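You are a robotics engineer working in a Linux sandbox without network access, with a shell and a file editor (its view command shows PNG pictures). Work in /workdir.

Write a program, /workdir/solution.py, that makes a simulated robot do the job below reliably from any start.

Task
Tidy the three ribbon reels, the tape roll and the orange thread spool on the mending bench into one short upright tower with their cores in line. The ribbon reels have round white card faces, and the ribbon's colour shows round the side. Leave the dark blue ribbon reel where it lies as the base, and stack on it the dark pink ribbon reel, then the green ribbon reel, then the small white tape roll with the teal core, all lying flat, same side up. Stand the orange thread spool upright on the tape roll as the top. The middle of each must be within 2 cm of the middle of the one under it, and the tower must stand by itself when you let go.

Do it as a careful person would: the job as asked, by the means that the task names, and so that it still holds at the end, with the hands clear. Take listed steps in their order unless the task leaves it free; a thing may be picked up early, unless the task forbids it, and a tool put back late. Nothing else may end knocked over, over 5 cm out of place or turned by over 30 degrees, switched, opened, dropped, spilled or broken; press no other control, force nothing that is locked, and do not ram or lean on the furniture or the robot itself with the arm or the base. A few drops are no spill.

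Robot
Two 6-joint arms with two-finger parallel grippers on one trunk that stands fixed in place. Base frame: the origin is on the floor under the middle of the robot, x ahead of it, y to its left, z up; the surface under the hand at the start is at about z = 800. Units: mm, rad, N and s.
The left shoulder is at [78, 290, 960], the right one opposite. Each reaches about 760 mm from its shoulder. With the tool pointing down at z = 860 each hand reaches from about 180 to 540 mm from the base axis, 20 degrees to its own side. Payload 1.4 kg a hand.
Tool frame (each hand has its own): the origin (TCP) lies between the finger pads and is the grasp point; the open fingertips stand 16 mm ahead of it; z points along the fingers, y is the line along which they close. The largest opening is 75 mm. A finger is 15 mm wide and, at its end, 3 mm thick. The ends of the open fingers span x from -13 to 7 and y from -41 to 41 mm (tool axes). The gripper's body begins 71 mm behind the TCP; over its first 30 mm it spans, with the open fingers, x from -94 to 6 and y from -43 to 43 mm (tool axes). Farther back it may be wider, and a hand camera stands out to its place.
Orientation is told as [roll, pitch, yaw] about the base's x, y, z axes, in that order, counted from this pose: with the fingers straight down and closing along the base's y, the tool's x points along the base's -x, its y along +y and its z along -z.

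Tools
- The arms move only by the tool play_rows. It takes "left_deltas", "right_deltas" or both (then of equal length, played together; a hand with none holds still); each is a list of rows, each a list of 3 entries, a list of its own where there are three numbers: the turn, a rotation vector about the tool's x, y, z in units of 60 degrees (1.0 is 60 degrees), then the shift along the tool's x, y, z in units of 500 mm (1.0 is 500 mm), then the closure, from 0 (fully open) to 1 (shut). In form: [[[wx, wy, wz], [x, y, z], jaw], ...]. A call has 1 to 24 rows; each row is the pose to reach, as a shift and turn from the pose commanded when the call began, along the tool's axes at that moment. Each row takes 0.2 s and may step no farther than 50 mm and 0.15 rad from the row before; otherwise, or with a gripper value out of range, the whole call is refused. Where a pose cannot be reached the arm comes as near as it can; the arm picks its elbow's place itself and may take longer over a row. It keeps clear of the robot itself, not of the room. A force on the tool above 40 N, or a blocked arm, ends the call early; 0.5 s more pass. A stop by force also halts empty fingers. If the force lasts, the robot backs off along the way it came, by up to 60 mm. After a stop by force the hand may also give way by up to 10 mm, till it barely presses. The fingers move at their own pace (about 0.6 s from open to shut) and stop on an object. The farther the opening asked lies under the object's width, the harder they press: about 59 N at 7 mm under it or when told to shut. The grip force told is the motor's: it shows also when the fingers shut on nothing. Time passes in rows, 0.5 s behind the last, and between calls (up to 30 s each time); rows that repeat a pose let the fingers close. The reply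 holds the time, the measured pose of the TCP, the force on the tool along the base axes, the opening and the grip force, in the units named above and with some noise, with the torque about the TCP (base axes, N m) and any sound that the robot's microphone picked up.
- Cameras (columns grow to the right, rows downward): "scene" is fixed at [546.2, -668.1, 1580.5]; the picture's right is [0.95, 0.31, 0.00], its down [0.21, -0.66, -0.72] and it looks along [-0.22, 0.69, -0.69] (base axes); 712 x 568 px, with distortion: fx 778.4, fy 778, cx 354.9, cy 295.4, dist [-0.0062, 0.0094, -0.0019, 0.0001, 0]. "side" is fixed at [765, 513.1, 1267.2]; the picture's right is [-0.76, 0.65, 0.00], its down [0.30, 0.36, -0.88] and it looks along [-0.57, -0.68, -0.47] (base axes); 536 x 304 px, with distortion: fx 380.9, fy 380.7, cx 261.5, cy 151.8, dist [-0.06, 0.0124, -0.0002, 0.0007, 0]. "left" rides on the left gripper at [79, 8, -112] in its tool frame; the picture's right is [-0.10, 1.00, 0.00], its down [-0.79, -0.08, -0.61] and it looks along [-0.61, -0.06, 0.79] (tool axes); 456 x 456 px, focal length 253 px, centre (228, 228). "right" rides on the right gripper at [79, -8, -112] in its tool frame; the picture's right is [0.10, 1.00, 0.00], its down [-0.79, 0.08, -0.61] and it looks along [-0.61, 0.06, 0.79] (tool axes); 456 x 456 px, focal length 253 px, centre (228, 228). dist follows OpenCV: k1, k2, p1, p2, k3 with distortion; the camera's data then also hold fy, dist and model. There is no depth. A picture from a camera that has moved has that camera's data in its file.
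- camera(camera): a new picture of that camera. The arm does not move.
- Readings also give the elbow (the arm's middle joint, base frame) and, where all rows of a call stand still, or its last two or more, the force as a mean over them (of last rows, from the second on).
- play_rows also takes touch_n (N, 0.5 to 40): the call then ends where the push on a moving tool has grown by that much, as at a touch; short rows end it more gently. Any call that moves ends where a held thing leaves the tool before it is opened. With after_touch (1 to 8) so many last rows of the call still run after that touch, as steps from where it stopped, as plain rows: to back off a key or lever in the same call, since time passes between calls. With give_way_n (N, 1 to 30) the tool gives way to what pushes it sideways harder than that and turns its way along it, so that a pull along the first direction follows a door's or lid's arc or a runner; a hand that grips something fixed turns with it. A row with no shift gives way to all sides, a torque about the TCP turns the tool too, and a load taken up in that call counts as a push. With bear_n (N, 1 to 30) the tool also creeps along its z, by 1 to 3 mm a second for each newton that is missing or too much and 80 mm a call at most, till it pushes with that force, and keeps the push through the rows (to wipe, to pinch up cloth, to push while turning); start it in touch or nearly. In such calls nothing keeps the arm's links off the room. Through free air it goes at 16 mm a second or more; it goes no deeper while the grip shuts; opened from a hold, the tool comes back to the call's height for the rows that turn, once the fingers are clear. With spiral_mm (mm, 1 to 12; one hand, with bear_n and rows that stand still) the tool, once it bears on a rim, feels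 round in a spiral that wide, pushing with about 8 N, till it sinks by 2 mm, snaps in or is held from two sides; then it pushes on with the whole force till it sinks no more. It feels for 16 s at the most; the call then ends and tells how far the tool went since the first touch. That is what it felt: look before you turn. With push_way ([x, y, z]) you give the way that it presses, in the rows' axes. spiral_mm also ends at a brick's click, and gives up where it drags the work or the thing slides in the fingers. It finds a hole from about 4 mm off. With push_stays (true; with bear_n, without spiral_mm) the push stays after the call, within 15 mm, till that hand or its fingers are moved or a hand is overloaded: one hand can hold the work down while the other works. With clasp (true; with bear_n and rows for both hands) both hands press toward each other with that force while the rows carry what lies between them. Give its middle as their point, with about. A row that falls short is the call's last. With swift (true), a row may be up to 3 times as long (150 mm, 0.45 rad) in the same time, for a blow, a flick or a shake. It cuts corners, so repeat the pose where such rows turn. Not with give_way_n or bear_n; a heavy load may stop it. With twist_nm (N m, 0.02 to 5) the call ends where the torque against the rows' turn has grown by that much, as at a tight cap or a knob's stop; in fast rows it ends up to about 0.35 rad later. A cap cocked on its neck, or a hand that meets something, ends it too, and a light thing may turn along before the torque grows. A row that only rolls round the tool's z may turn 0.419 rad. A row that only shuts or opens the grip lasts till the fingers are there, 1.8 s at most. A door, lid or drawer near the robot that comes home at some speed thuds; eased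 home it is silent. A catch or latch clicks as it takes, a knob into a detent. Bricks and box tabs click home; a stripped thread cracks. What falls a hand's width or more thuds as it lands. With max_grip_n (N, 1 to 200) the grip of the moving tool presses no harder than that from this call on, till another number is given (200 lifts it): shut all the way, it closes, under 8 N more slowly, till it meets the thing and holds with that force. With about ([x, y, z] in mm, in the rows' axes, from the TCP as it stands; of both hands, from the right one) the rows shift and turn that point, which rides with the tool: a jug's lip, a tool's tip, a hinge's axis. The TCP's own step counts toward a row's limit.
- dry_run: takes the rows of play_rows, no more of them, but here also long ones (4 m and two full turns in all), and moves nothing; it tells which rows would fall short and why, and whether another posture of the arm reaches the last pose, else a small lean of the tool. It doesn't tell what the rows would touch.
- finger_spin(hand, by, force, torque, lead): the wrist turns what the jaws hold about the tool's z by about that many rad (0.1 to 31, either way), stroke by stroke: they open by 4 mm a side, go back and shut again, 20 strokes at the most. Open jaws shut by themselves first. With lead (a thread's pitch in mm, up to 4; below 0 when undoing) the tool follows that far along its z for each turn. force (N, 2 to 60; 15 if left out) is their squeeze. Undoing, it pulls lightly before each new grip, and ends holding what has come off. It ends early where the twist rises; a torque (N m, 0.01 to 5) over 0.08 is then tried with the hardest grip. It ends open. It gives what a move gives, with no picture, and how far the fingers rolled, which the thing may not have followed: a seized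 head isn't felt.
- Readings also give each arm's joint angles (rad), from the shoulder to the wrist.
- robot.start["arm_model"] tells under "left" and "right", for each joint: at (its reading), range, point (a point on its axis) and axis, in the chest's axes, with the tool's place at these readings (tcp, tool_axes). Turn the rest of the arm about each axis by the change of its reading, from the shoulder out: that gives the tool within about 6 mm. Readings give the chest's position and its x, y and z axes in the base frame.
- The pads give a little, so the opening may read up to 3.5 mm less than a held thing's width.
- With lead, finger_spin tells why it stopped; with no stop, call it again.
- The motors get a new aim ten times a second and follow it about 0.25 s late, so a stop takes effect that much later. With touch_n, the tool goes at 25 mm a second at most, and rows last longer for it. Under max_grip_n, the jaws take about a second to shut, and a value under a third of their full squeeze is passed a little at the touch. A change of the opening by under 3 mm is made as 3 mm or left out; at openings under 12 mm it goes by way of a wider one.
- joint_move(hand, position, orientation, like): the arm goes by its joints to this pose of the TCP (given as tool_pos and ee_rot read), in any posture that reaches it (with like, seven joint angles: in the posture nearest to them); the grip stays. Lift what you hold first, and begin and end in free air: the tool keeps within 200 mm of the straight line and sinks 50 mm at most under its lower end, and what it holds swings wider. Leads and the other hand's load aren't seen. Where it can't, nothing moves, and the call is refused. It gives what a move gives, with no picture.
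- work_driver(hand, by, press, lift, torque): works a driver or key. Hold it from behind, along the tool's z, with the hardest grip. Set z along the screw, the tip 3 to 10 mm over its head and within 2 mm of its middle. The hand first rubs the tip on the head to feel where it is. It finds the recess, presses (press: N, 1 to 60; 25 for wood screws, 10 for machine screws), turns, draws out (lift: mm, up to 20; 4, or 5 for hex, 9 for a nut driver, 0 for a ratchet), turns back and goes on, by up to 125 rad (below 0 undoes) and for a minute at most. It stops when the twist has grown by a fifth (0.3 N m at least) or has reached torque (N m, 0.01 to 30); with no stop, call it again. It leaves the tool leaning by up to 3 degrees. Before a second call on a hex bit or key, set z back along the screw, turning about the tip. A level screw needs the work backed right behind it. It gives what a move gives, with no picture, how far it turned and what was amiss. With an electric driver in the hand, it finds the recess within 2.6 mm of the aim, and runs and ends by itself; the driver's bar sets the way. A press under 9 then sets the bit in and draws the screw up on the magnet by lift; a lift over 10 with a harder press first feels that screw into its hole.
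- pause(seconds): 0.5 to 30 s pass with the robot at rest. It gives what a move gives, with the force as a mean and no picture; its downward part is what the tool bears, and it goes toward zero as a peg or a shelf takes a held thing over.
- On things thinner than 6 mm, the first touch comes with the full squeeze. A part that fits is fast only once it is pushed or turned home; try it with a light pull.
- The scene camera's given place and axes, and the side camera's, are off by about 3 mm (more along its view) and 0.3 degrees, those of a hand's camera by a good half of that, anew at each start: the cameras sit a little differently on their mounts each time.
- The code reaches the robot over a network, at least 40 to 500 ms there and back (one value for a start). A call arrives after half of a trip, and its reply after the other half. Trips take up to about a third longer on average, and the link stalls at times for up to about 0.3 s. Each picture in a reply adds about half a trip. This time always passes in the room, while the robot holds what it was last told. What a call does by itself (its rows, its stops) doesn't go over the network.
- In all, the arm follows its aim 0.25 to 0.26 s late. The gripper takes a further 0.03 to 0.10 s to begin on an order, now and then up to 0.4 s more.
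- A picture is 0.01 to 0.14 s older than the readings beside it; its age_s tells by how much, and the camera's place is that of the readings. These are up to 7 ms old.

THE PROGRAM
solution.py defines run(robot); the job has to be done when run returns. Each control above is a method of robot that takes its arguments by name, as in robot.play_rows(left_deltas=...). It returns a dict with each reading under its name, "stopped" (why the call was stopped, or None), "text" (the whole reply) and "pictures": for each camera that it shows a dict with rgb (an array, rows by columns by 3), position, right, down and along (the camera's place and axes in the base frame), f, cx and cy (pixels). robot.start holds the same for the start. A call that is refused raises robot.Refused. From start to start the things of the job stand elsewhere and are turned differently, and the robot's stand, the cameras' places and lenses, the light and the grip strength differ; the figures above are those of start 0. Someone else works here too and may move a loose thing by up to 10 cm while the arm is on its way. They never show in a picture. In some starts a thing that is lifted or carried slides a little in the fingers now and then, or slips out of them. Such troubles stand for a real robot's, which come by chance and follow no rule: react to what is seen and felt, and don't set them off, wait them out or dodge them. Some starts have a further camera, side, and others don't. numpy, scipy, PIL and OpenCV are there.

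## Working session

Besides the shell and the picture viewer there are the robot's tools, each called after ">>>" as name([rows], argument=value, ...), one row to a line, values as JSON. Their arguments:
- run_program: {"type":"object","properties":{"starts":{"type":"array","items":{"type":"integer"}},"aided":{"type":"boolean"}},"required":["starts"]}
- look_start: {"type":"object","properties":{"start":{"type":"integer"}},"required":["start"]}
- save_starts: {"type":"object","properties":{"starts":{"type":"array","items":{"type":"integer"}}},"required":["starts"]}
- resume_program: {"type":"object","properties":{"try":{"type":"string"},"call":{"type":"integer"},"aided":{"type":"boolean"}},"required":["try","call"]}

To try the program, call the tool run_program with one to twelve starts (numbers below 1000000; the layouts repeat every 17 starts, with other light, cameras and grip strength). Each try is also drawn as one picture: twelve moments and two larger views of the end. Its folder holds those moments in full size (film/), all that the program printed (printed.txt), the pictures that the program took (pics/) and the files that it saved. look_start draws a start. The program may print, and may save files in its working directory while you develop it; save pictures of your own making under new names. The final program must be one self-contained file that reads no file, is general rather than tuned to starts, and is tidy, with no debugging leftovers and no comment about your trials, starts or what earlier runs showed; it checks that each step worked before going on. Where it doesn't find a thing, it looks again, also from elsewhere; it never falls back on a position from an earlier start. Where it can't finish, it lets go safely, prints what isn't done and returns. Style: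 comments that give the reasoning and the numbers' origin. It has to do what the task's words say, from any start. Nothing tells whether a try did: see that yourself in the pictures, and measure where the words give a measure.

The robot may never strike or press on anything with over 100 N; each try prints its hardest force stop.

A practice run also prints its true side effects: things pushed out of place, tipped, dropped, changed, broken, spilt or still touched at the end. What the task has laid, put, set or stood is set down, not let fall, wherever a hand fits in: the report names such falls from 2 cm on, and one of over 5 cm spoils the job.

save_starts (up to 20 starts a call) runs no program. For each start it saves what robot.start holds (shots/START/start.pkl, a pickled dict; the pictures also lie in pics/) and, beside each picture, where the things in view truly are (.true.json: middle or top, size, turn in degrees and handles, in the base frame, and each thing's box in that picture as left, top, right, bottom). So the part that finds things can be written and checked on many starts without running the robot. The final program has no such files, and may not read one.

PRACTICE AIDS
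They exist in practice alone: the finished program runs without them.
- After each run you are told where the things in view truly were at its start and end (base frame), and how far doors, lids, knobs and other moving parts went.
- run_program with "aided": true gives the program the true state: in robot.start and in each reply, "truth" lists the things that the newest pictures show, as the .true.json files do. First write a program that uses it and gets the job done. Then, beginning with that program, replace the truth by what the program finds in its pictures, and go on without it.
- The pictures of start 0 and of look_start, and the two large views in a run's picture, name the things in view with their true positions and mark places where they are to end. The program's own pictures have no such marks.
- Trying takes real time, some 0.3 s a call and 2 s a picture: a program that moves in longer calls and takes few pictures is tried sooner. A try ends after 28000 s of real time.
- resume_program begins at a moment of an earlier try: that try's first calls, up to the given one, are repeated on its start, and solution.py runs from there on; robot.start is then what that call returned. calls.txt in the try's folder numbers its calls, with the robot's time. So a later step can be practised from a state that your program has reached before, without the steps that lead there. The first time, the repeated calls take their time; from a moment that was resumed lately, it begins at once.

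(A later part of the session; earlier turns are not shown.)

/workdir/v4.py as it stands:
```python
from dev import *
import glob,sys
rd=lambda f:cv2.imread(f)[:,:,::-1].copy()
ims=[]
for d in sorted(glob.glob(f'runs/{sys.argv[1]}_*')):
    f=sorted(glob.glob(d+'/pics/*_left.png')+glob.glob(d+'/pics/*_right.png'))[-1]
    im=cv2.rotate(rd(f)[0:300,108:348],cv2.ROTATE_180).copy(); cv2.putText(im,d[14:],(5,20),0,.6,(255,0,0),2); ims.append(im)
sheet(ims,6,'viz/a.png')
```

>>> run_program(starts=[17013,17030,17012,17002,17004,17009,17001,17011,17016,17005,17010,17007])

```text
start 17013: the program ran to its end; ended at 216 s after 132 calls; force stops 0; side effects: none; picture: runs/025_start17013/film.png
truly, at the start (base frame, mm): ribbon reel middle [537.0, -41.0, 812.0], turned -145.0 degrees; ribbon reel middle [641.0, 12.0, 812.0], turned -74.0 degrees; ribbon reel middle [438.0, 113.0, 812.0], turned 175.0 degrees; surgical tape roll middle [629.0, 94.0, 806.0], turned 173.0 degrees; thread spool middle [668.0, -109.0, 825.0], turned 162.0 degrees
truly, at the end (base frame, mm): ribbon reel middle [641.0, 14.0, 836.0], turned -136.0 degrees; ribbon reel middle [642.0, 12.0, 812.0], turned -73.0 degrees; ribbon reel middle [640.0, 13.0, 860.0], turned 156.0 degrees; surgical tape roll middle [642.0, 13.0, 878.0], turned 168.0 degrees; thread spool middle [646.0, 15.0, 910.0], turned -167.0 degrees; leather tag middle [630.0, -340.0, 802.0], turned 87.0 degrees; cloth patch middle [656.0, 303.0, 801.0], its own corners [[720.0, 234.0, 801.0], [723.0, 362.0, 802.0], [596.0, 370.0, 803.0], [593.0, 242.0, 802.0]], 100% lying open; notions chest top left drawer middle [520.0, -529.0, 634.0], slid to 0.0 (shut 0.0, open 384.0); empty bobbin middle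 [650.0, -260.0, 806.0], turned 90.0 degrees
truly, parts that move: notions chest top left drawer slides from 0 (shut) to 384 (open) mm: 0 at the start, 0 to 0 on the way, 0 at the end; eyelet press plunger slides from 0 (shut) to 29 (open) mm: -0 at the start, -0 to -0 on the way, -0 at the end; sewing machine power switch turns from 0 (shut) to 36 (open) degrees: -0 at the start, -0 to -0 on the way, -0 at the end; sewing speed dial turns from 0 (shut) to 120 (open) degrees: 60 at the start, 60 to 60 on the way, 60 at the end; sewing start button slides from 0 (shut) to 3 (open) mm: -0 at the start, -0 to -0 on the way, -0 at the end; sewing machine handwheel turns from 0 (shut) to 360 (open) degrees: 0 at the start, 0 to 0 on the way, 0 at the end; presser foot slides from 0 (shut) to 26 (open) mm: 0.1 at the start, 0.1 to 0.1 on the way, 0.1 at the end; bobbin winder lever turns from 0 (shut) to 36 (open) degrees: -0 at the start, -0 to -0 on the way, -0 at the end
The tower stands.

start 17030: the program ran to its end; ended at 235 s after 126 calls; force stops 0; side effects: none; picture: runs/025_start17030/film.png
truly, at the start (base frame, mm): ribbon reel middle [537.0, -41.0, 812.0], turned -145.0 degrees; ribbon reel middle [641.0, 12.0, 812.0], turned -74.0 degrees; ribbon reel middle [438.0, 113.0, 812.0], turned 175.0 degrees; surgical tape roll middle [629.0, 94.0, 806.0], turned 173.0 degrees; thread spool middle [668.0, -109.0, 825.0], turned 162.0 degrees; sewing start button middle [745.0, 140.0, 970.0], slid to -0.0 (shut 0.0, open 3.0)
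truly, at the end (base frame, mm): ribbon reel middle [641.0, 12.0, 836.0], turned -145.0 degrees; ribbon reel middle [641.0, 12.0, 812.0], turned -73.0 degrees; ribbon reel middle [641.0, 10.0, 860.0], turned 156.0 degrees; surgical tape roll middle [638.0, 16.0, 878.0], turned 167.0 degrees; thread spool middle [640.0, 17.0, 910.0], turned -167.0 degrees; leather tag middle [630.0, -340.0, 802.0], turned 87.0 degrees; cloth patch middle [656.0, 303.0, 801.0], its own corners [[720.0, 234.0, 801.0], [723.0, 362.0, 802.0], [596.0, 370.0, 803.0], [593.0, 242.0, 802.0]], 100% lying open; notions chest top left drawer middle [520.0, -529.0, 634.0], slid to 0.0 (shut 0.0, open 384.0); empty bobbin middle [650.0, -260.0, 806.0], turned 90.0 degrees; eyelet press plunger middle [730.0, -440.0, 984.0], slid to -0.0 (shut 0.0, open 29.0)
truly, parts that move: sewing start button slides from 0 (shut) to 3 (open) mm: -0 at the start, -0 to -0 on the way, -0 at the end; notions chest top left drawer slides from 0 (shut) to 384 (open) mm: 0 at the start, 0 to 0 on the way, 0 at the end; eyelet press plunger slides from 0 (shut) to 29 (open) mm: -0 at the start, -0 to -0 on the way, -0 at the end; sewing machine power switch turns from 0 (shut) to 36 (open) degrees: -0 at the start, -0 to -0 on the way, -0 at the end; sewing speed dial turns from 0 (shut) to 120 (open) degrees: 60 at the start, 60 to 60 on the way, 60 at the end; sewing machine handwheel turns from 0 (shut) to 360 (open) degrees: 0 at the start, 0 to 0 on the way, 0 at the end; presser foot slides from 0 (shut) to 26 (open) mm: 0.1 at the start, 0.1 to 0.1 on the way, 0.1 at the end; bobbin winder lever turns from 0 (shut) to 36 (open) degrees: -0 at the start, -0 to -0 on the way, -0 at the end
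The tower stands.

start 17012: the program ran to its end; ended at 160 s after 98 calls; force stops 0; side effects: none; picture: runs/025_start17012/film.png
truly, at the start (base frame, mm): ribbon reel middle [473.0, -102.0, 812.0], turned -61.0 degrees; ribbon reel middle [644.0, 38.0, 812.0], turned 88.0 degrees; ribbon reel middle [457.0, 182.0, 812.0], turned 24.0 degrees; surgical tape roll middle [706.0, 221.0, 806.0], turned -131.0 degrees; thread spool middle [625.0, -36.0, 825.0], turned -155.0 degrees
truly, at the end (base frame, mm): ribbon reel middle [642.0, 40.0, 836.0], turned -41.0 degrees; ribbon reel middle [644.0, 38.0, 812.0], turned 88.0 degrees; ribbon reel middle [641.0, 39.0, 860.0], turned 11.0 degrees; surgical tape roll middle [642.0, 38.0, 878.0], turned -148.0 degrees; thread spool middle [645.0, 40.0, 910.0], turned -157.0 degrees; notions chest top left drawer middle [570.0, -478.0, 634.0], slid to 0.0 (shut 0.0, open 384.0)
truly, parts that move: notions chest top left drawer slides from 0 (shut) to 384 (open) mm: 0 at the start, 0 to 0 on the way, 0 at the end; sewing machine power switch turns from 0 (shut) to 36 (open) degrees: -0 at the start, -0 to -0 on the way, -0 at the end; sewing speed dial turns from 0 (shut) to 120 (open) degrees: 60 at the start, 60 to 60 on the way, 60 at the end; sewing machine handwheel turns from 0 (shut) to 360 (open) degrees: 0 at the start, 0 to 0 on the way, 0 at the end; sewing start button slides from 0 (shut) to 3 (open) mm: -0 at the start, -0 to -0 on the way, -0 at the end; bobbin winder lever turns from 0 (shut) to 36 (open) degrees: -0 at the start, -0 to -0 on the way, -0 at the end; eyelet press plunger slides from 0 (shut) to 29 (open) mm: -0 at the start, -0 to -0 on the way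, -0 at the end; presser foot slides from 0 (shut) to 26 (open) mm: 0.1 at the start, 0.1 to 0.1 on the way, 0.1 at the end
The tower stands.

start 17002: the program ran to its end; ended at 232 s after 138 calls; force stops 0; side effects: none; picture: runs/025_start17002/film.png
truly, at the start (base frame, mm): ribbon reel middle [439.0, -94.0, 812.0], turned -95.0 degrees; ribbon reel middle [613.0, -87.0, 812.0], turned -83.0 degrees; ribbon reel middle [395.0, 206.0, 812.0], turned -61.0 degrees; surgical tape roll middle [564.0, 187.0, 806.0], turned 16.0 degrees; thread spool middle [536.0, -56.0, 825.0], turned 141.0 degrees
truly, at the end (base frame, mm): ribbon reel middle [610.0, -89.0, 836.0], turned -103.0 degrees; ribbon reel middle [614.0, -87.0, 812.0], turned -83.0 degrees; ribbon reel middle [607.0, -89.0, 860.0], turned -97.0 degrees; surgical tape roll middle [608.0, -89.0, 878.0], turned -11.0 degrees; thread spool middle [609.0, -87.0, 910.0], turned 154.0 degrees; tailor chalk middle [677.0, 422.0, 803.0], turned 110.0 degrees; leather tag middle [680.0, -390.0, 802.0], turned 87.0 degrees
truly, parts that move: mending chest top right drawer slides from 0 (shut) to 384 (open) mm: 0 at the start, 0 to 0 on the way, 0 at the end; sewing machine power switch turns from 0 (shut) to 36 (open) degrees: -0 at the start, -0 to -0 on the way, -0 at the end; sewing speed dial turns from 0 (shut) to 120 (open) degrees: 60 at the start, 60 to 60 on the way, 60 at the end; sewing start button slides from 0 (shut) to 3 (open) mm: -0 at the start, -0 to -0 on the way, -0 at the end; sewing machine handwheel turns from 0 (shut) to 360 (open) degrees: 0 at the start, 0 to 0 on the way, 0 at the end; presser foot slides from 0 (shut) to 26 (open) mm: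 0.1 at the start, 0.1 to 0.1 on the way, 0.1 at the end; bobbin winder lever turns from 0 (shut) to 36 (open) degrees: -0 at the start, -0 to -0 on the way, -0 at the end; eyelet press plunger slides from 0 (shut) to 29 (open) mm: -0 at the start, -0 to -0 on the way, -0 at the end
The tower stands.

start 17004: the program ran to its end; ended at 175 s after 101 calls; force stops 0; side effects: none; picture: runs/025_start17004/film.png
truly, at the start (base frame, mm): ribbon reel middle [329.0, -105.0, 812.0], turned -136.0 degrees; ribbon reel middle [458.0, 48.0, 812.0], turned -177.0 degrees; ribbon reel middle [463.0, 258.0, 812.0], turned -133.0 degrees; surgical tape roll middle [557.0, 199.0, 806.0], turned 94.0 degrees; thread spool middle [454.0, -145.0, 825.0], turned -150.0 degrees; cloth patch middle [606.0, 303.0, 801.0], its own corners [[670.0, 234.0, 801.0], [673.0, 362.0, 802.0], [546.0, 370.0, 803.0], [543.0, 242.0, 802.0]], 100% lying open; sewing speed dial middle [672.0, -145.0, 1010.0], turned to 60.0 degrees (shut 0.0, open 120.0); sewing start button middle [695.0, 140.0, 970.0], slid to -0.0 (shut 0.0, open 3.0); sewing machine power switch middle [670.0, -145.0, 882.0], turned to -0.0 degrees (shut 0.0, open 36.0); empty bobbin middle [600.0, -260.0, 806.0], turned 90.0 degrees; wound bobbin middle [692.0, 140.0, 852.0], turned 90.0 degrees
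truly, at the end (base frame, mm): ribbon reel middle [456.0, 50.0, 836.0], turned -112.0 degrees; ribbon reel middle [458.0, 48.0, 812.0], turned -177.0 degrees; ribbon reel middle [455.0, 49.0, 860.0], turned -160.0 degrees; surgical tape roll middle [454.0, 49.0, 878.0], turned 73.0 degrees; thread spool middle [454.0, 50.0, 910.0], turned -131.0 degrees; leather tag middle [580.0, -340.0, 802.0], turned 87.0 degrees; cloth patch middle [606.0, 303.0, 801.0], its own corners [[670.0, 234.0, 801.0], [673.0, 362.0, 802.0], [546.0, 370.0, 803.0], [543.0, 242.0, 802.0]], 100% lying open; eyelet press plunger middle [680.0, -440.0, 984.0], slid to -0.0 (shut 0.0, open 29.0); empty bobbin middle [600.0, -260.0, 806.0], turned 90.0 degrees; notions chest top left drawer middle [470.0, -529.0, 634.0], slid to 0.0 (shut 0.0, open 384.0); tailor chalk middle [647.0, 429.0, 803.0], turned 110.0 degrees; leather tag middle [665.0, -340.0, 802.0], turned 96.0 degrees; empty bobbin middle [650.0, -260.0, 806.0], turned 90.0 degrees
truly, parts that move: sewing speed dial turns from 0 (shut) to 120 (open) degrees: 60 at the start, 60 to 60 on the way, 60 at the end; sewing start button slides from 0 (shut) to 3 (open) mm: -0 at the start, -0 to -0 on the way, -0 at the end; sewing machine power switch turns from 0 (shut) to 36 (open) degrees: -0 at the start, -0 to -0 on the way, -0 at the end; eyelet press plunger slides from 0 (shut) to 29 (open) mm: -0 at the start, -0 to -0 on the way, -0 at the end; presser foot slides from 0 (shut) to 26 (open) mm: 0.1 at the start, 0.1 to 0.1 on the way, 0.1 at the end; sewing machine handwheel turns from 0 (shut) to 360 (open) degrees: 0 at the start, 0 to 0 on the way, 0 at the end; bobbin winder lever turns from 0 (shut) to 36 (open) degrees: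 -0 at the start, -0 to -0 on the way, -0 at the end; bobbin winder turns from 0 (shut) to 360 (open) degrees: 0 at the start, 0 to 0 on the way, 0 at the end
The tower stands.

start 17009: the program ran to its end; ended at 218 s after 125 calls; force stops 0; side effects: none; picture: runs/025_start17009/film.png
truly, at the start (base frame, mm): ribbon reel middle [356.0, -114.0, 812.0], turned -119.0 degrees; ribbon reel middle [517.0, 123.0, 812.0], turned 173.0 degrees; ribbon reel middle [385.0, 182.0, 812.0], turned -44.0 degrees; surgical tape roll middle [606.0, 140.0, 806.0], turned -177.0 degrees; thread spool middle [540.0, 41.0, 825.0], turned -137.0 degrees; sewing speed dial middle [672.0, -95.0, 1010.0], turned to 60.0 degrees (shut 0.0, open 120.0); sewing start button middle [695.0, 190.0, 970.0], slid to -0.0 (shut 0.0, open 3.0); empty bobbin middle [600.0, -210.0, 806.0], turned 90.0 degrees; cloth patch middle [606.0, 353.0, 801.0], its own corners [[670.0, 284.0, 801.0], [673.0, 412.0, 802.0], [546.0, 420.0, 803.0], [543.0, 292.0, 802.0]], 100% lying open; sewing machine power switch middle [670.0, -95.0, 882.0], turned to -0.0 degrees (shut 0.0, open 36.0); leather tag middle [580.0, -290.0, 802.0], turned 87.0 degrees; wound bobbin middle [692.0, 190.0, 852.0], turned 90.0 degrees
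truly, at the end (base frame, mm): ribbon reel middle [513.0, 123.0, 836.0], turned -85.0 degrees; ribbon reel middle [517.0, 123.0, 812.0], turned 173.0 degrees; ribbon reel middle [511.0, 123.0, 860.0], turned -44.0 degrees; surgical tape roll middle [512.0, 124.0, 878.0], turned 167.0 degrees; thread spool middle [513.0, 126.0, 910.0], turned -160.0 degrees; cloth patch middle [606.0, 353.0, 801.0], its own corners [[670.0, 284.0, 801.0], [673.0, 412.0, 802.0], [546.0, 420.0, 803.0], [543.0, 292.0, 802.0]], 100% lying open; leather tag middle [580.0, -290.0, 802.0], turned 87.0 degrees; notions chest top left drawer middle [470.0, -479.0, 634.0], slid to 0.0 (shut 0.0, open 384.0); eyelet press plunger middle [680.0, -390.0, 984.0], slid to -0.0 (shut 0.0, open 29.0); empty bobbin middle [600.0, -210.0, 806.0], turned 90.0 degrees; tailor chalk middle [689.0, 479.0, 803.0], turned 110.0 degrees; leather tag middle [665.0, -290.0, 802.0], turned 96.0 degrees
truly, parts that move: sewing speed dial turns from 0 (shut) to 120 (open) degrees: 60 at the start, 60 to 60 on the way, 60 at the end; sewing start button slides from 0 (shut) to 3 (open) mm: -0 at the start, -0 to -0 on the way, -0 at the end; sewing machine power switch turns from 0 (shut) to 36 (open) degrees: -0 at the start, -0 to -0 on the way, -0 at the end; notions chest top left drawer slides from 0 (shut) to 384 (open) mm: 0 at the start, 0 to 0 on the way, 0 at the end; eyelet press plunger slides from 0 (shut) to 29 (open) mm: -0 at the start, -0 to -0 on the way, -0 at the end; presser foot slides from 0 (shut) to 26 (open) mm: 0.1 at the start, 0.1 to 0.1 on the way, 0.1 at the end; bobbin winder turns from 0 (shut) to 360 (open) degrees: 0 at the start, 0 to 0 on the way, 0 at the end; sewing machine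 handwheel turns from 0 (shut) to 360 (open) degrees: 0 at the start, 0 to 0 on the way, 0 at the end
The tower stands.

start 17001: the program ran to its end; ended at 191 s after 103 calls; force stops 0; side effects: none; picture: runs/025_start17001/film.png
truly, at the start (base frame, mm): ribbon reel middle [417.0, -60.0, 812.0], turned -178.0 degrees; ribbon reel middle [526.0, -7.0, 812.0], turned -34.0 degrees; ribbon reel middle [430.0, 237.0, 812.0], turned 155.0 degrees; surgical tape roll middle [550.0, 154.0, 806.0], turned -13.0 degrees; thread spool middle [692.0, -112.0, 825.0], turned -136.0 degrees
truly, at the end (base frame, mm): ribbon reel middle [526.0, -7.0, 836.0], turned 169.0 degrees; ribbon reel middle [526.0, -7.0, 812.0], turned -34.0 degrees; ribbon reel middle [524.0, -6.0, 860.0], turned 131.0 degrees; surgical tape roll middle [527.0, -9.0, 878.0], turned -29.0 degrees; thread spool middle [530.0, -8.0, 910.0], turned -101.0 degrees
truly, parts that move: sewing machine power switch turns from 0 (shut) to 36 (open) degrees: -0 at the start, -0 to -0 on the way, -0 at the end; sewing speed dial turns from 0 (shut) to 120 (open) degrees: 60 at the start, 60 to 60 on the way, 60 at the end; mending chest top right drawer slides from 0 (shut) to 384 (open) mm: 0 at the start, 0 to 0 on the way, 0 at the end; sewing machine handwheel turns from 0 (shut) to 360 (open) degrees: 0 at the start, 0 to 0 on the way, 0 at the end; eyelet press plunger slides from 0 (shut) to 29 (open) mm: -0 at the start, -0 to -0 on the way, -0 at the end; sewing start button slides from 0 (shut) to 3 (open) mm: -0 at the start, -0 to -0 on the way, -0 at the end; presser foot slides from 0 (shut) to 26 (open) mm: 0.1 at the start, 0.1 to 0.1 on the way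, 0.1 at the end
The tower stands.

start 17011: the program ran to its end; ended at 218 s after 113 calls; force stops 0; side effects: none; picture: runs/025_start17011/film.png
truly, at the start (base frame, mm): ribbon reel middle [535.0, -103.0, 812.0], turned -26.0 degrees; ribbon reel middle [542.0, -10.0, 812.0], turned 2.0 degrees; ribbon reel middle [559.0, 113.0, 812.0], turned -73.0 degrees; surgical tape roll middle [641.0, 120.0, 806.0], turned -150.0 degrees; thread spool middle [662.0, 19.0, 825.0], turned 148.0 degrees; leather tag middle [630.0, -340.0, 802.0], turned 87.0 degrees; cloth patch middle [656.0, 303.0, 801.0], its own corners [[720.0, 234.0, 801.0], [723.0, 362.0, 802.0], [596.0, 370.0, 803.0], [593.0, 242.0, 802.0]], 100% lying open
truly, at the end (base frame, mm): ribbon reel middle [541.0, -10.0, 836.0], turned -39.0 degrees; ribbon reel middle [542.0, -10.0, 812.0], turned 2.0 degrees; ribbon reel middle [539.0, -6.0, 860.0], turned -85.0 degrees; surgical tape roll middle [541.0, -5.0, 878.0], turned 174.0 degrees; thread spool middle [542.0, -5.0, 910.0], turned 120.0 degrees; leather tag middle [630.0, -340.0, 802.0], turned 87.0 degrees; notions chest top left drawer middle [520.0, -528.0, 634.0], slid to 0.0 (shut 0.0, open 384.0); cloth patch middle [656.0, 303.0, 801.0], its own corners [[720.0, 234.0, 801.0], [723.0, 362.0, 802.0], [596.0, 370.0, 803.0], [593.0, 242.0, 802.0]], 100% lying open; empty bobbin middle [650.0, -260.0, 806.0], turned 90.0 degrees; eyelet press plunger middle [730.0, -440.0, 984.0], slid to -0.0 (shut 0.0, open 29.0)
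truly, parts that move: mending chest top right drawer slides from 0 (shut) to 384 (open) mm: 0 at the start, 0 to 0 on the way, 0 at the end; sewing speed dial turns from 0 (shut) to 120 (open) degrees: 60 at the start, 60 to 60 on the way, 60 at the end; sewing machine handwheel turns from 0 (shut) to 360 (open) degrees: 0 at the start, 0 to 0 on the way, 0 at the end; eyelet press plunger slides from 0 (shut) to 29 (open) mm: -0 at the start, -0 to -0 on the way, -0 at the end; bobbin winder lever turns from 0 (shut) to 36 (open) degrees: -0 at the start, -0 to -0 on the way, -0 at the end; bobbin winder turns from 0 (shut) to 360 (open) degrees: 0 at the start, 0 to 0 on the way, 0 at the end; sewing start button slides from 0 (shut) to 3 (open) mm: -0 at the start, -0 to -0 on the way, -0 at the end; sewing machine power switch turns from 0 (shut) to 36 (open) degrees: -0 at the start, -0 to -0 on the way, -0 at the end
The tower stands.

start 17016: the program ran to its end; ended at 249 s after 117 calls; force stops 0; side effects: none; picture: runs/025_start17016/film.png
truly, at the start (base frame, mm): ribbon reel middle [610.0, -123.0, 812.0], turned 64.0 degrees; ribbon reel middle [498.0, 5.0, 812.0], turned 34.0 degrees; ribbon reel middle [441.0, 153.0, 812.0], turned -41.0 degrees; surgical tape roll middle [631.0, 140.0, 806.0], turned -166.0 degrees; thread spool middle [701.0, -109.0, 825.0], turned -154.0 degrees
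truly, at the end (base frame, mm): ribbon reel middle [495.0, 5.0, 836.0], turned 80.0 degrees; ribbon reel middle [498.0, 5.0, 812.0], turned 34.0 degrees; ribbon reel middle [498.0, 2.0, 860.0], turned -53.0 degrees; surgical tape roll middle [499.0, 1.0, 878.0], turned 175.0 degrees; thread spool middle [500.0, 3.0, 910.0], turned -126.0 degrees; leather tag middle [680.0, -390.0, 802.0], turned 87.0 degrees
truly, parts that move: mending chest top right drawer slides from 0 (shut) to 384 (open) mm: 0 at the start, 0 to 0 on the way, 0 at the end; sewing machine power switch turns from 0 (shut) to 36 (open) degrees: -0 at the start, -0 to -0 on the way, -0 at the end; sewing speed dial turns from 0 (shut) to 120 (open) degrees: 60 at the start, 60 to 60 on the way, 60 at the end; sewing machine handwheel turns from 0 (shut) to 360 (open) degrees: 0 at the start, 0 to 0 on the way, 0 at the end; bobbin winder lever turns from 0 (shut) to 36 (open) degrees: -0 at the start, -0 to -0 on the way, -0 at the end; eyelet press plunger slides from 0 (shut) to 29 (open) mm: -0 at the start, -0 to -0 on the way, -0 at the end; sewing start button slides from 0 (shut) to 3 (open) mm: -0 at the start, -0 to -0 on the way, -0 at the end; presser foot slides from 0 (shut) to 26 (open) mm: 0.1 at the start, 0.1 to 0.1 on the way, 0.1 at the end
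The tower stands.

start 17005: the program ran to its end; ended at 177 s after 104 calls; force stops 0; side effects: none; picture: runs/025_start17005/film.png
truly, at the start (base frame, mm): ribbon reel middle [347.0, -151.0, 812.0], turned 95.0 degrees; ribbon reel middle [342.0, 37.0, 812.0], turned -33.0 degrees; ribbon reel middle [445.0, 153.0, 812.0], turned 98.0 degrees; surgical tape roll middle [417.0, 240.0, 806.0], turned 60.0 degrees; thread spool middle [506.0, -87.0, 825.0], turned 7.0 degrees; leather tag middle [630.0, -290.0, 802.0], turned 87.0 degrees; notions chest top left drawer middle [520.0, -478.0, 634.0], slid to 0.0 (shut 0.0, open 384.0); tailor chalk middle [542.0, 479.0, 803.0], turned 110.0 degrees
truly, at the end (base frame, mm): ribbon reel middle [340.0, 41.0, 836.0], turned 109.0 degrees; ribbon reel middle [342.0, 37.0, 812.0], turned -33.0 degrees; ribbon reel middle [338.0, 43.0, 860.0], turned 75.0 degrees; surgical tape roll middle [338.0, 43.0, 878.0], turned 27.0 degrees; thread spool middle [340.0, 45.0, 910.0], turned 32.0 degrees; leather tag middle [630.0, -290.0, 802.0], turned 87.0 degrees; notions chest top left drawer middle [520.0, -478.0, 634.0], slid to 0.0 (shut 0.0, open 384.0); cloth patch middle [656.0, 353.0, 801.0], its own corners [[720.0, 284.0, 801.0], [722.0, 412.0, 802.0], [596.0, 420.0, 803.0], [593.0, 292.0, 802.0]], 100% lying open; eyelet press plunger middle [730.0, -390.0, 984.0], slid to -0.0 (shut 0.0, open 29.0)
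truly, parts that move: notions chest top left drawer slides from 0 (shut) to 384 (open) mm: 0 at the start, 0 to 0 on the way, 0 at the end; eyelet press plunger slides from 0 (shut) to 29 (open) mm: -0 at the start, -0 to -0 on the way, -0 at the end; sewing machine power switch turns from 0 (shut) to 36 (open) degrees: -0 at the start, -0 to -0 on the way, -0 at the end; sewing speed dial turns from 0 (shut) to 120 (open) degrees: 60 at the start, 60 to 60 on the way, 60 at the end; sewing start button slides from 0 (shut) to 3 (open) mm: -0 at the start, -0 to -0 on the way, -0 at the end; presser foot slides from 0 (shut) to 26 (open) mm: 0.1 at the start, 0.1 to 0.1 on the way, 0.1 at the end; sewing machine handwheel turns from 0 (shut) to 360 (open) degrees: 0 at the start, 0 to 0 on the way, 0 at the end; bobbin winder turns from 0 (shut) to 360 (open) degrees: 0 at the start, 0 to 0 on the way, 0 at the end
The tower stands.

start 17010: the program ran to its end; ended at 186 s after 123 calls; force stops 0; side effects: none; picture: runs/025_start17010/film.png
truly, at the start (base frame, mm): ribbon reel middle [461.0, -220.0, 812.0], turned -72.0 degrees; ribbon reel middle [494.0, -21.0, 812.0], turned -45.0 degrees; ribbon reel middle [339.0, -37.0, 812.0], turned 83.0 degrees; surgical tape roll middle [429.0, 94.0, 806.0], turned -179.0 degrees; thread spool middle [588.0, -134.0, 825.0], turned -121.0 degrees; leather tag middle [630.0, -390.0, 802.0], turned 87.0 degrees
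truly, at the end (base frame, mm): ribbon reel middle [491.0, -23.0, 836.0], turned -51.0 degrees; ribbon reel middle [494.0, -20.0, 812.0], turned -45.0 degrees; ribbon reel middle [489.0, -21.0, 860.0], turned 97.0 degrees; surgical tape roll middle [488.0, -21.0, 878.0], turned 173.0 degrees; thread spool middle [488.0, -21.0, 910.0], turned -107.0 degrees; tailor chalk middle [595.0, 379.0, 803.0], turned 110.0 degrees; leather tag middle [630.0, -390.0, 802.0], turned 87.0 degrees; empty bobbin middle [650.0, -310.0, 806.0], turned 90.0 degrees; notions chest top left drawer middle [520.0, -578.0, 634.0], slid to 0.0 (shut 0.0, open 384.0); cloth patch middle [656.0, 253.0, 801.0], its own corners [[720.0, 184.0, 801.0], [723.0, 312.0, 802.0], [596.0, 320.0, 803.0], [593.0, 192.0, 802.0]], 100% lying open; eyelet press plunger middle [730.0, -490.0, 984.0], slid to -0.0 (shut 0.0, open 29.0)
truly, parts that move: mending chest top right drawer slides from 0 (shut) to 384 (open) mm: 0 at the start, 0 to 0 on the way, 0 at the end; sewing machine power switch turns from 0 (shut) to 36 (open) degrees: -0 at the start, -0 to -0 on the way, -0 at the end; sewing speed dial turns from 0 (shut) to 120 (open) degrees: 60 at the start, 60 to 60 on the way, 60 at the end; sewing machine handwheel turns from 0 (shut) to 360 (open) degrees: 0 at the start, 0 to 0 on the way, 0 at the end; eyelet press plunger slides from 0 (shut) to 29 (open) mm: -0 at the start, -0 to -0 on the way, -0 at the end; sewing start button slides from 0 (shut) to 3 (open) mm: -0 at the start, -0 to -0 on the way, -0 at the end; presser foot slides from 0 (shut) to 26 (open) mm: 0.1 at the start, 0.1 to 0.1 on the way, 0.1 at the end; notions chest top left drawer slides from 0 (shut) to 384 (open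) mm: 0 at the start, 0 to 0 on the way, 0 at the end
The tower stands.

start 17007: the program ran to its end; ended at 192 s after 109 calls; force stops 0; side effects: none; picture: runs/025_start17007/film.png
truly, at the start (base frame, mm): ribbon reel middle [341.0, -122.0, 812.0], turned -106.0 degrees; ribbon reel middle [562.0, -27.0, 812.0], turned -3.0 degrees; ribbon reel middle [348.0, 192.0, 812.0], turned 133.0 degrees; surgical tape roll middle [544.0, 182.0, 806.0], turned -176.0 degrees; thread spool middle [493.0, -59.0, 825.0], turned 140.0 degrees; cloth patch middle [656.0, 303.0, 801.0], its own corners [[720.0, 234.0, 801.0], [723.0, 362.0, 802.0], [596.0, 370.0, 803.0], [593.0, 242.0, 802.0]], 100% lying open
truly, at the end (base frame, mm): ribbon reel middle [560.0, -26.0, 836.0], turned -119.0 degrees; ribbon reel middle [562.0, -27.0, 812.0], turned -3.0 degrees; ribbon reel middle [553.0, -30.0, 860.0], turned 102.0 degrees; surgical tape roll middle [553.0, -31.0, 878.0], turned 164.0 degrees; thread spool middle [553.0, -32.0, 910.0], turned 141.0 degrees; tailor chalk middle [627.0, 459.0, 803.0], turned 110.0 degrees; leather tag middle [630.0, -340.0, 802.0], turned 87.0 degrees; notions chest top left drawer middle [520.0, -529.0, 634.0], slid to 0.0 (shut 0.0, open 384.0); cloth patch middle [656.0, 303.0, 801.0], its own corners [[720.0, 234.0, 801.0], [723.0, 362.0, 802.0], [596.0, 370.0, 803.0], [593.0, 242.0, 802.0]], 100% lying open; empty bobbin middle [650.0, -260.0, 806.0], turned 90.0 degrees; eyelet press plunger middle [730.0, -440.0, 984.0], slid to -0.0 (shut 0.0, open 29.0)
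truly, parts that move: mending chest top right drawer slides from 0 (shut) to 384 (open) mm: 0 at the start, 0 to 0 on the way, 0 at the end; sewing machine power switch turns from 0 (shut) to 36 (open) degrees: -0 at the start, -0 to -0 on the way, -0 at the end; sewing speed dial turns from 0 (shut) to 120 (open) degrees: 60 at the start, 60 to 60 on the way, 60 at the end; sewing start button slides from 0 (shut) to 3 (open) mm: -0 at the start, -0 to -0 on the way, -0 at the end; presser foot slides from 0 (shut) to 26 (open) mm: 0.1 at the start, 0.1 to 0.1 on the way, 0.1 at the end; sewing machine handwheel turns from 0 (shut) to 360 (open) degrees: 0 at the start, 0 to 0 on the way, 0 at the end; bobbin winder lever turns from 0 (shut) to 36 (open) degrees: -0 at the start, -0 to -0 on the way, -0 at the end; eyelet press plunger slides from 0 (shut) to 29 (open) mm: -0 at the start, -0 to -0 on the way, -0 at the end
The tower stands.
```

```bash
cd /workdir && md5sum solution.py runs/025_start17007/solution.py && grep -c Setback runs/025_*/printed.txt | tr '\n' ' ' && python3 v4.py 025
```

```text
1d764e3ccff5d4e2c214ccc5a51691d5  solution.py
1d764e3ccff5d4e2c214ccc5a51691d5  runs/025_start17007/solution.py
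runs/025_start17001/printed.txt:0 runs/025_start17002/printed.txt:0 runs/025_start17004/printed.txt:0 runs/025_start17005/printed.txt:0 runs/025_start17007/printed.txt:0 runs/025_start17009/printed.txt:0 runs/025_start17010/printed.txt:0 runs/025_start17011/printed.txt:0 runs/025_start17012/printed.txt:0 runs/025_start17013/printed.txt:0 runs/025_start17016/printed.txt:0 runs/025_start17030/printed.txt:0 
```

View /workdir/viz/a.png

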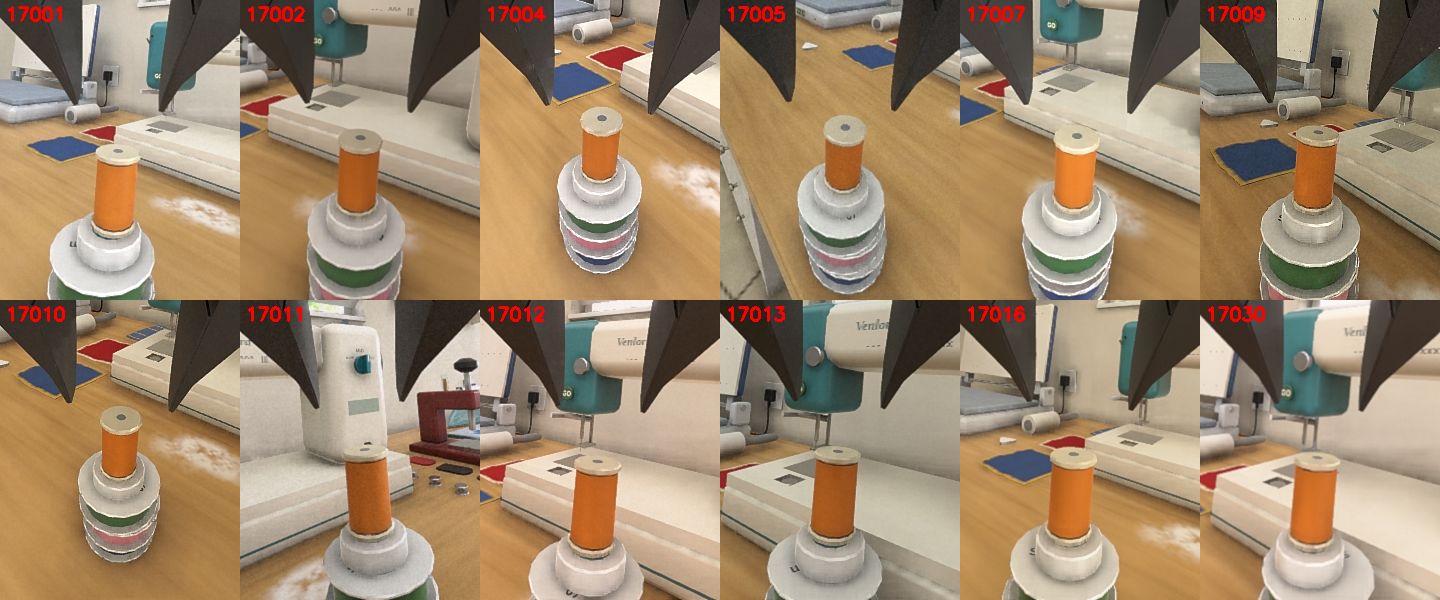

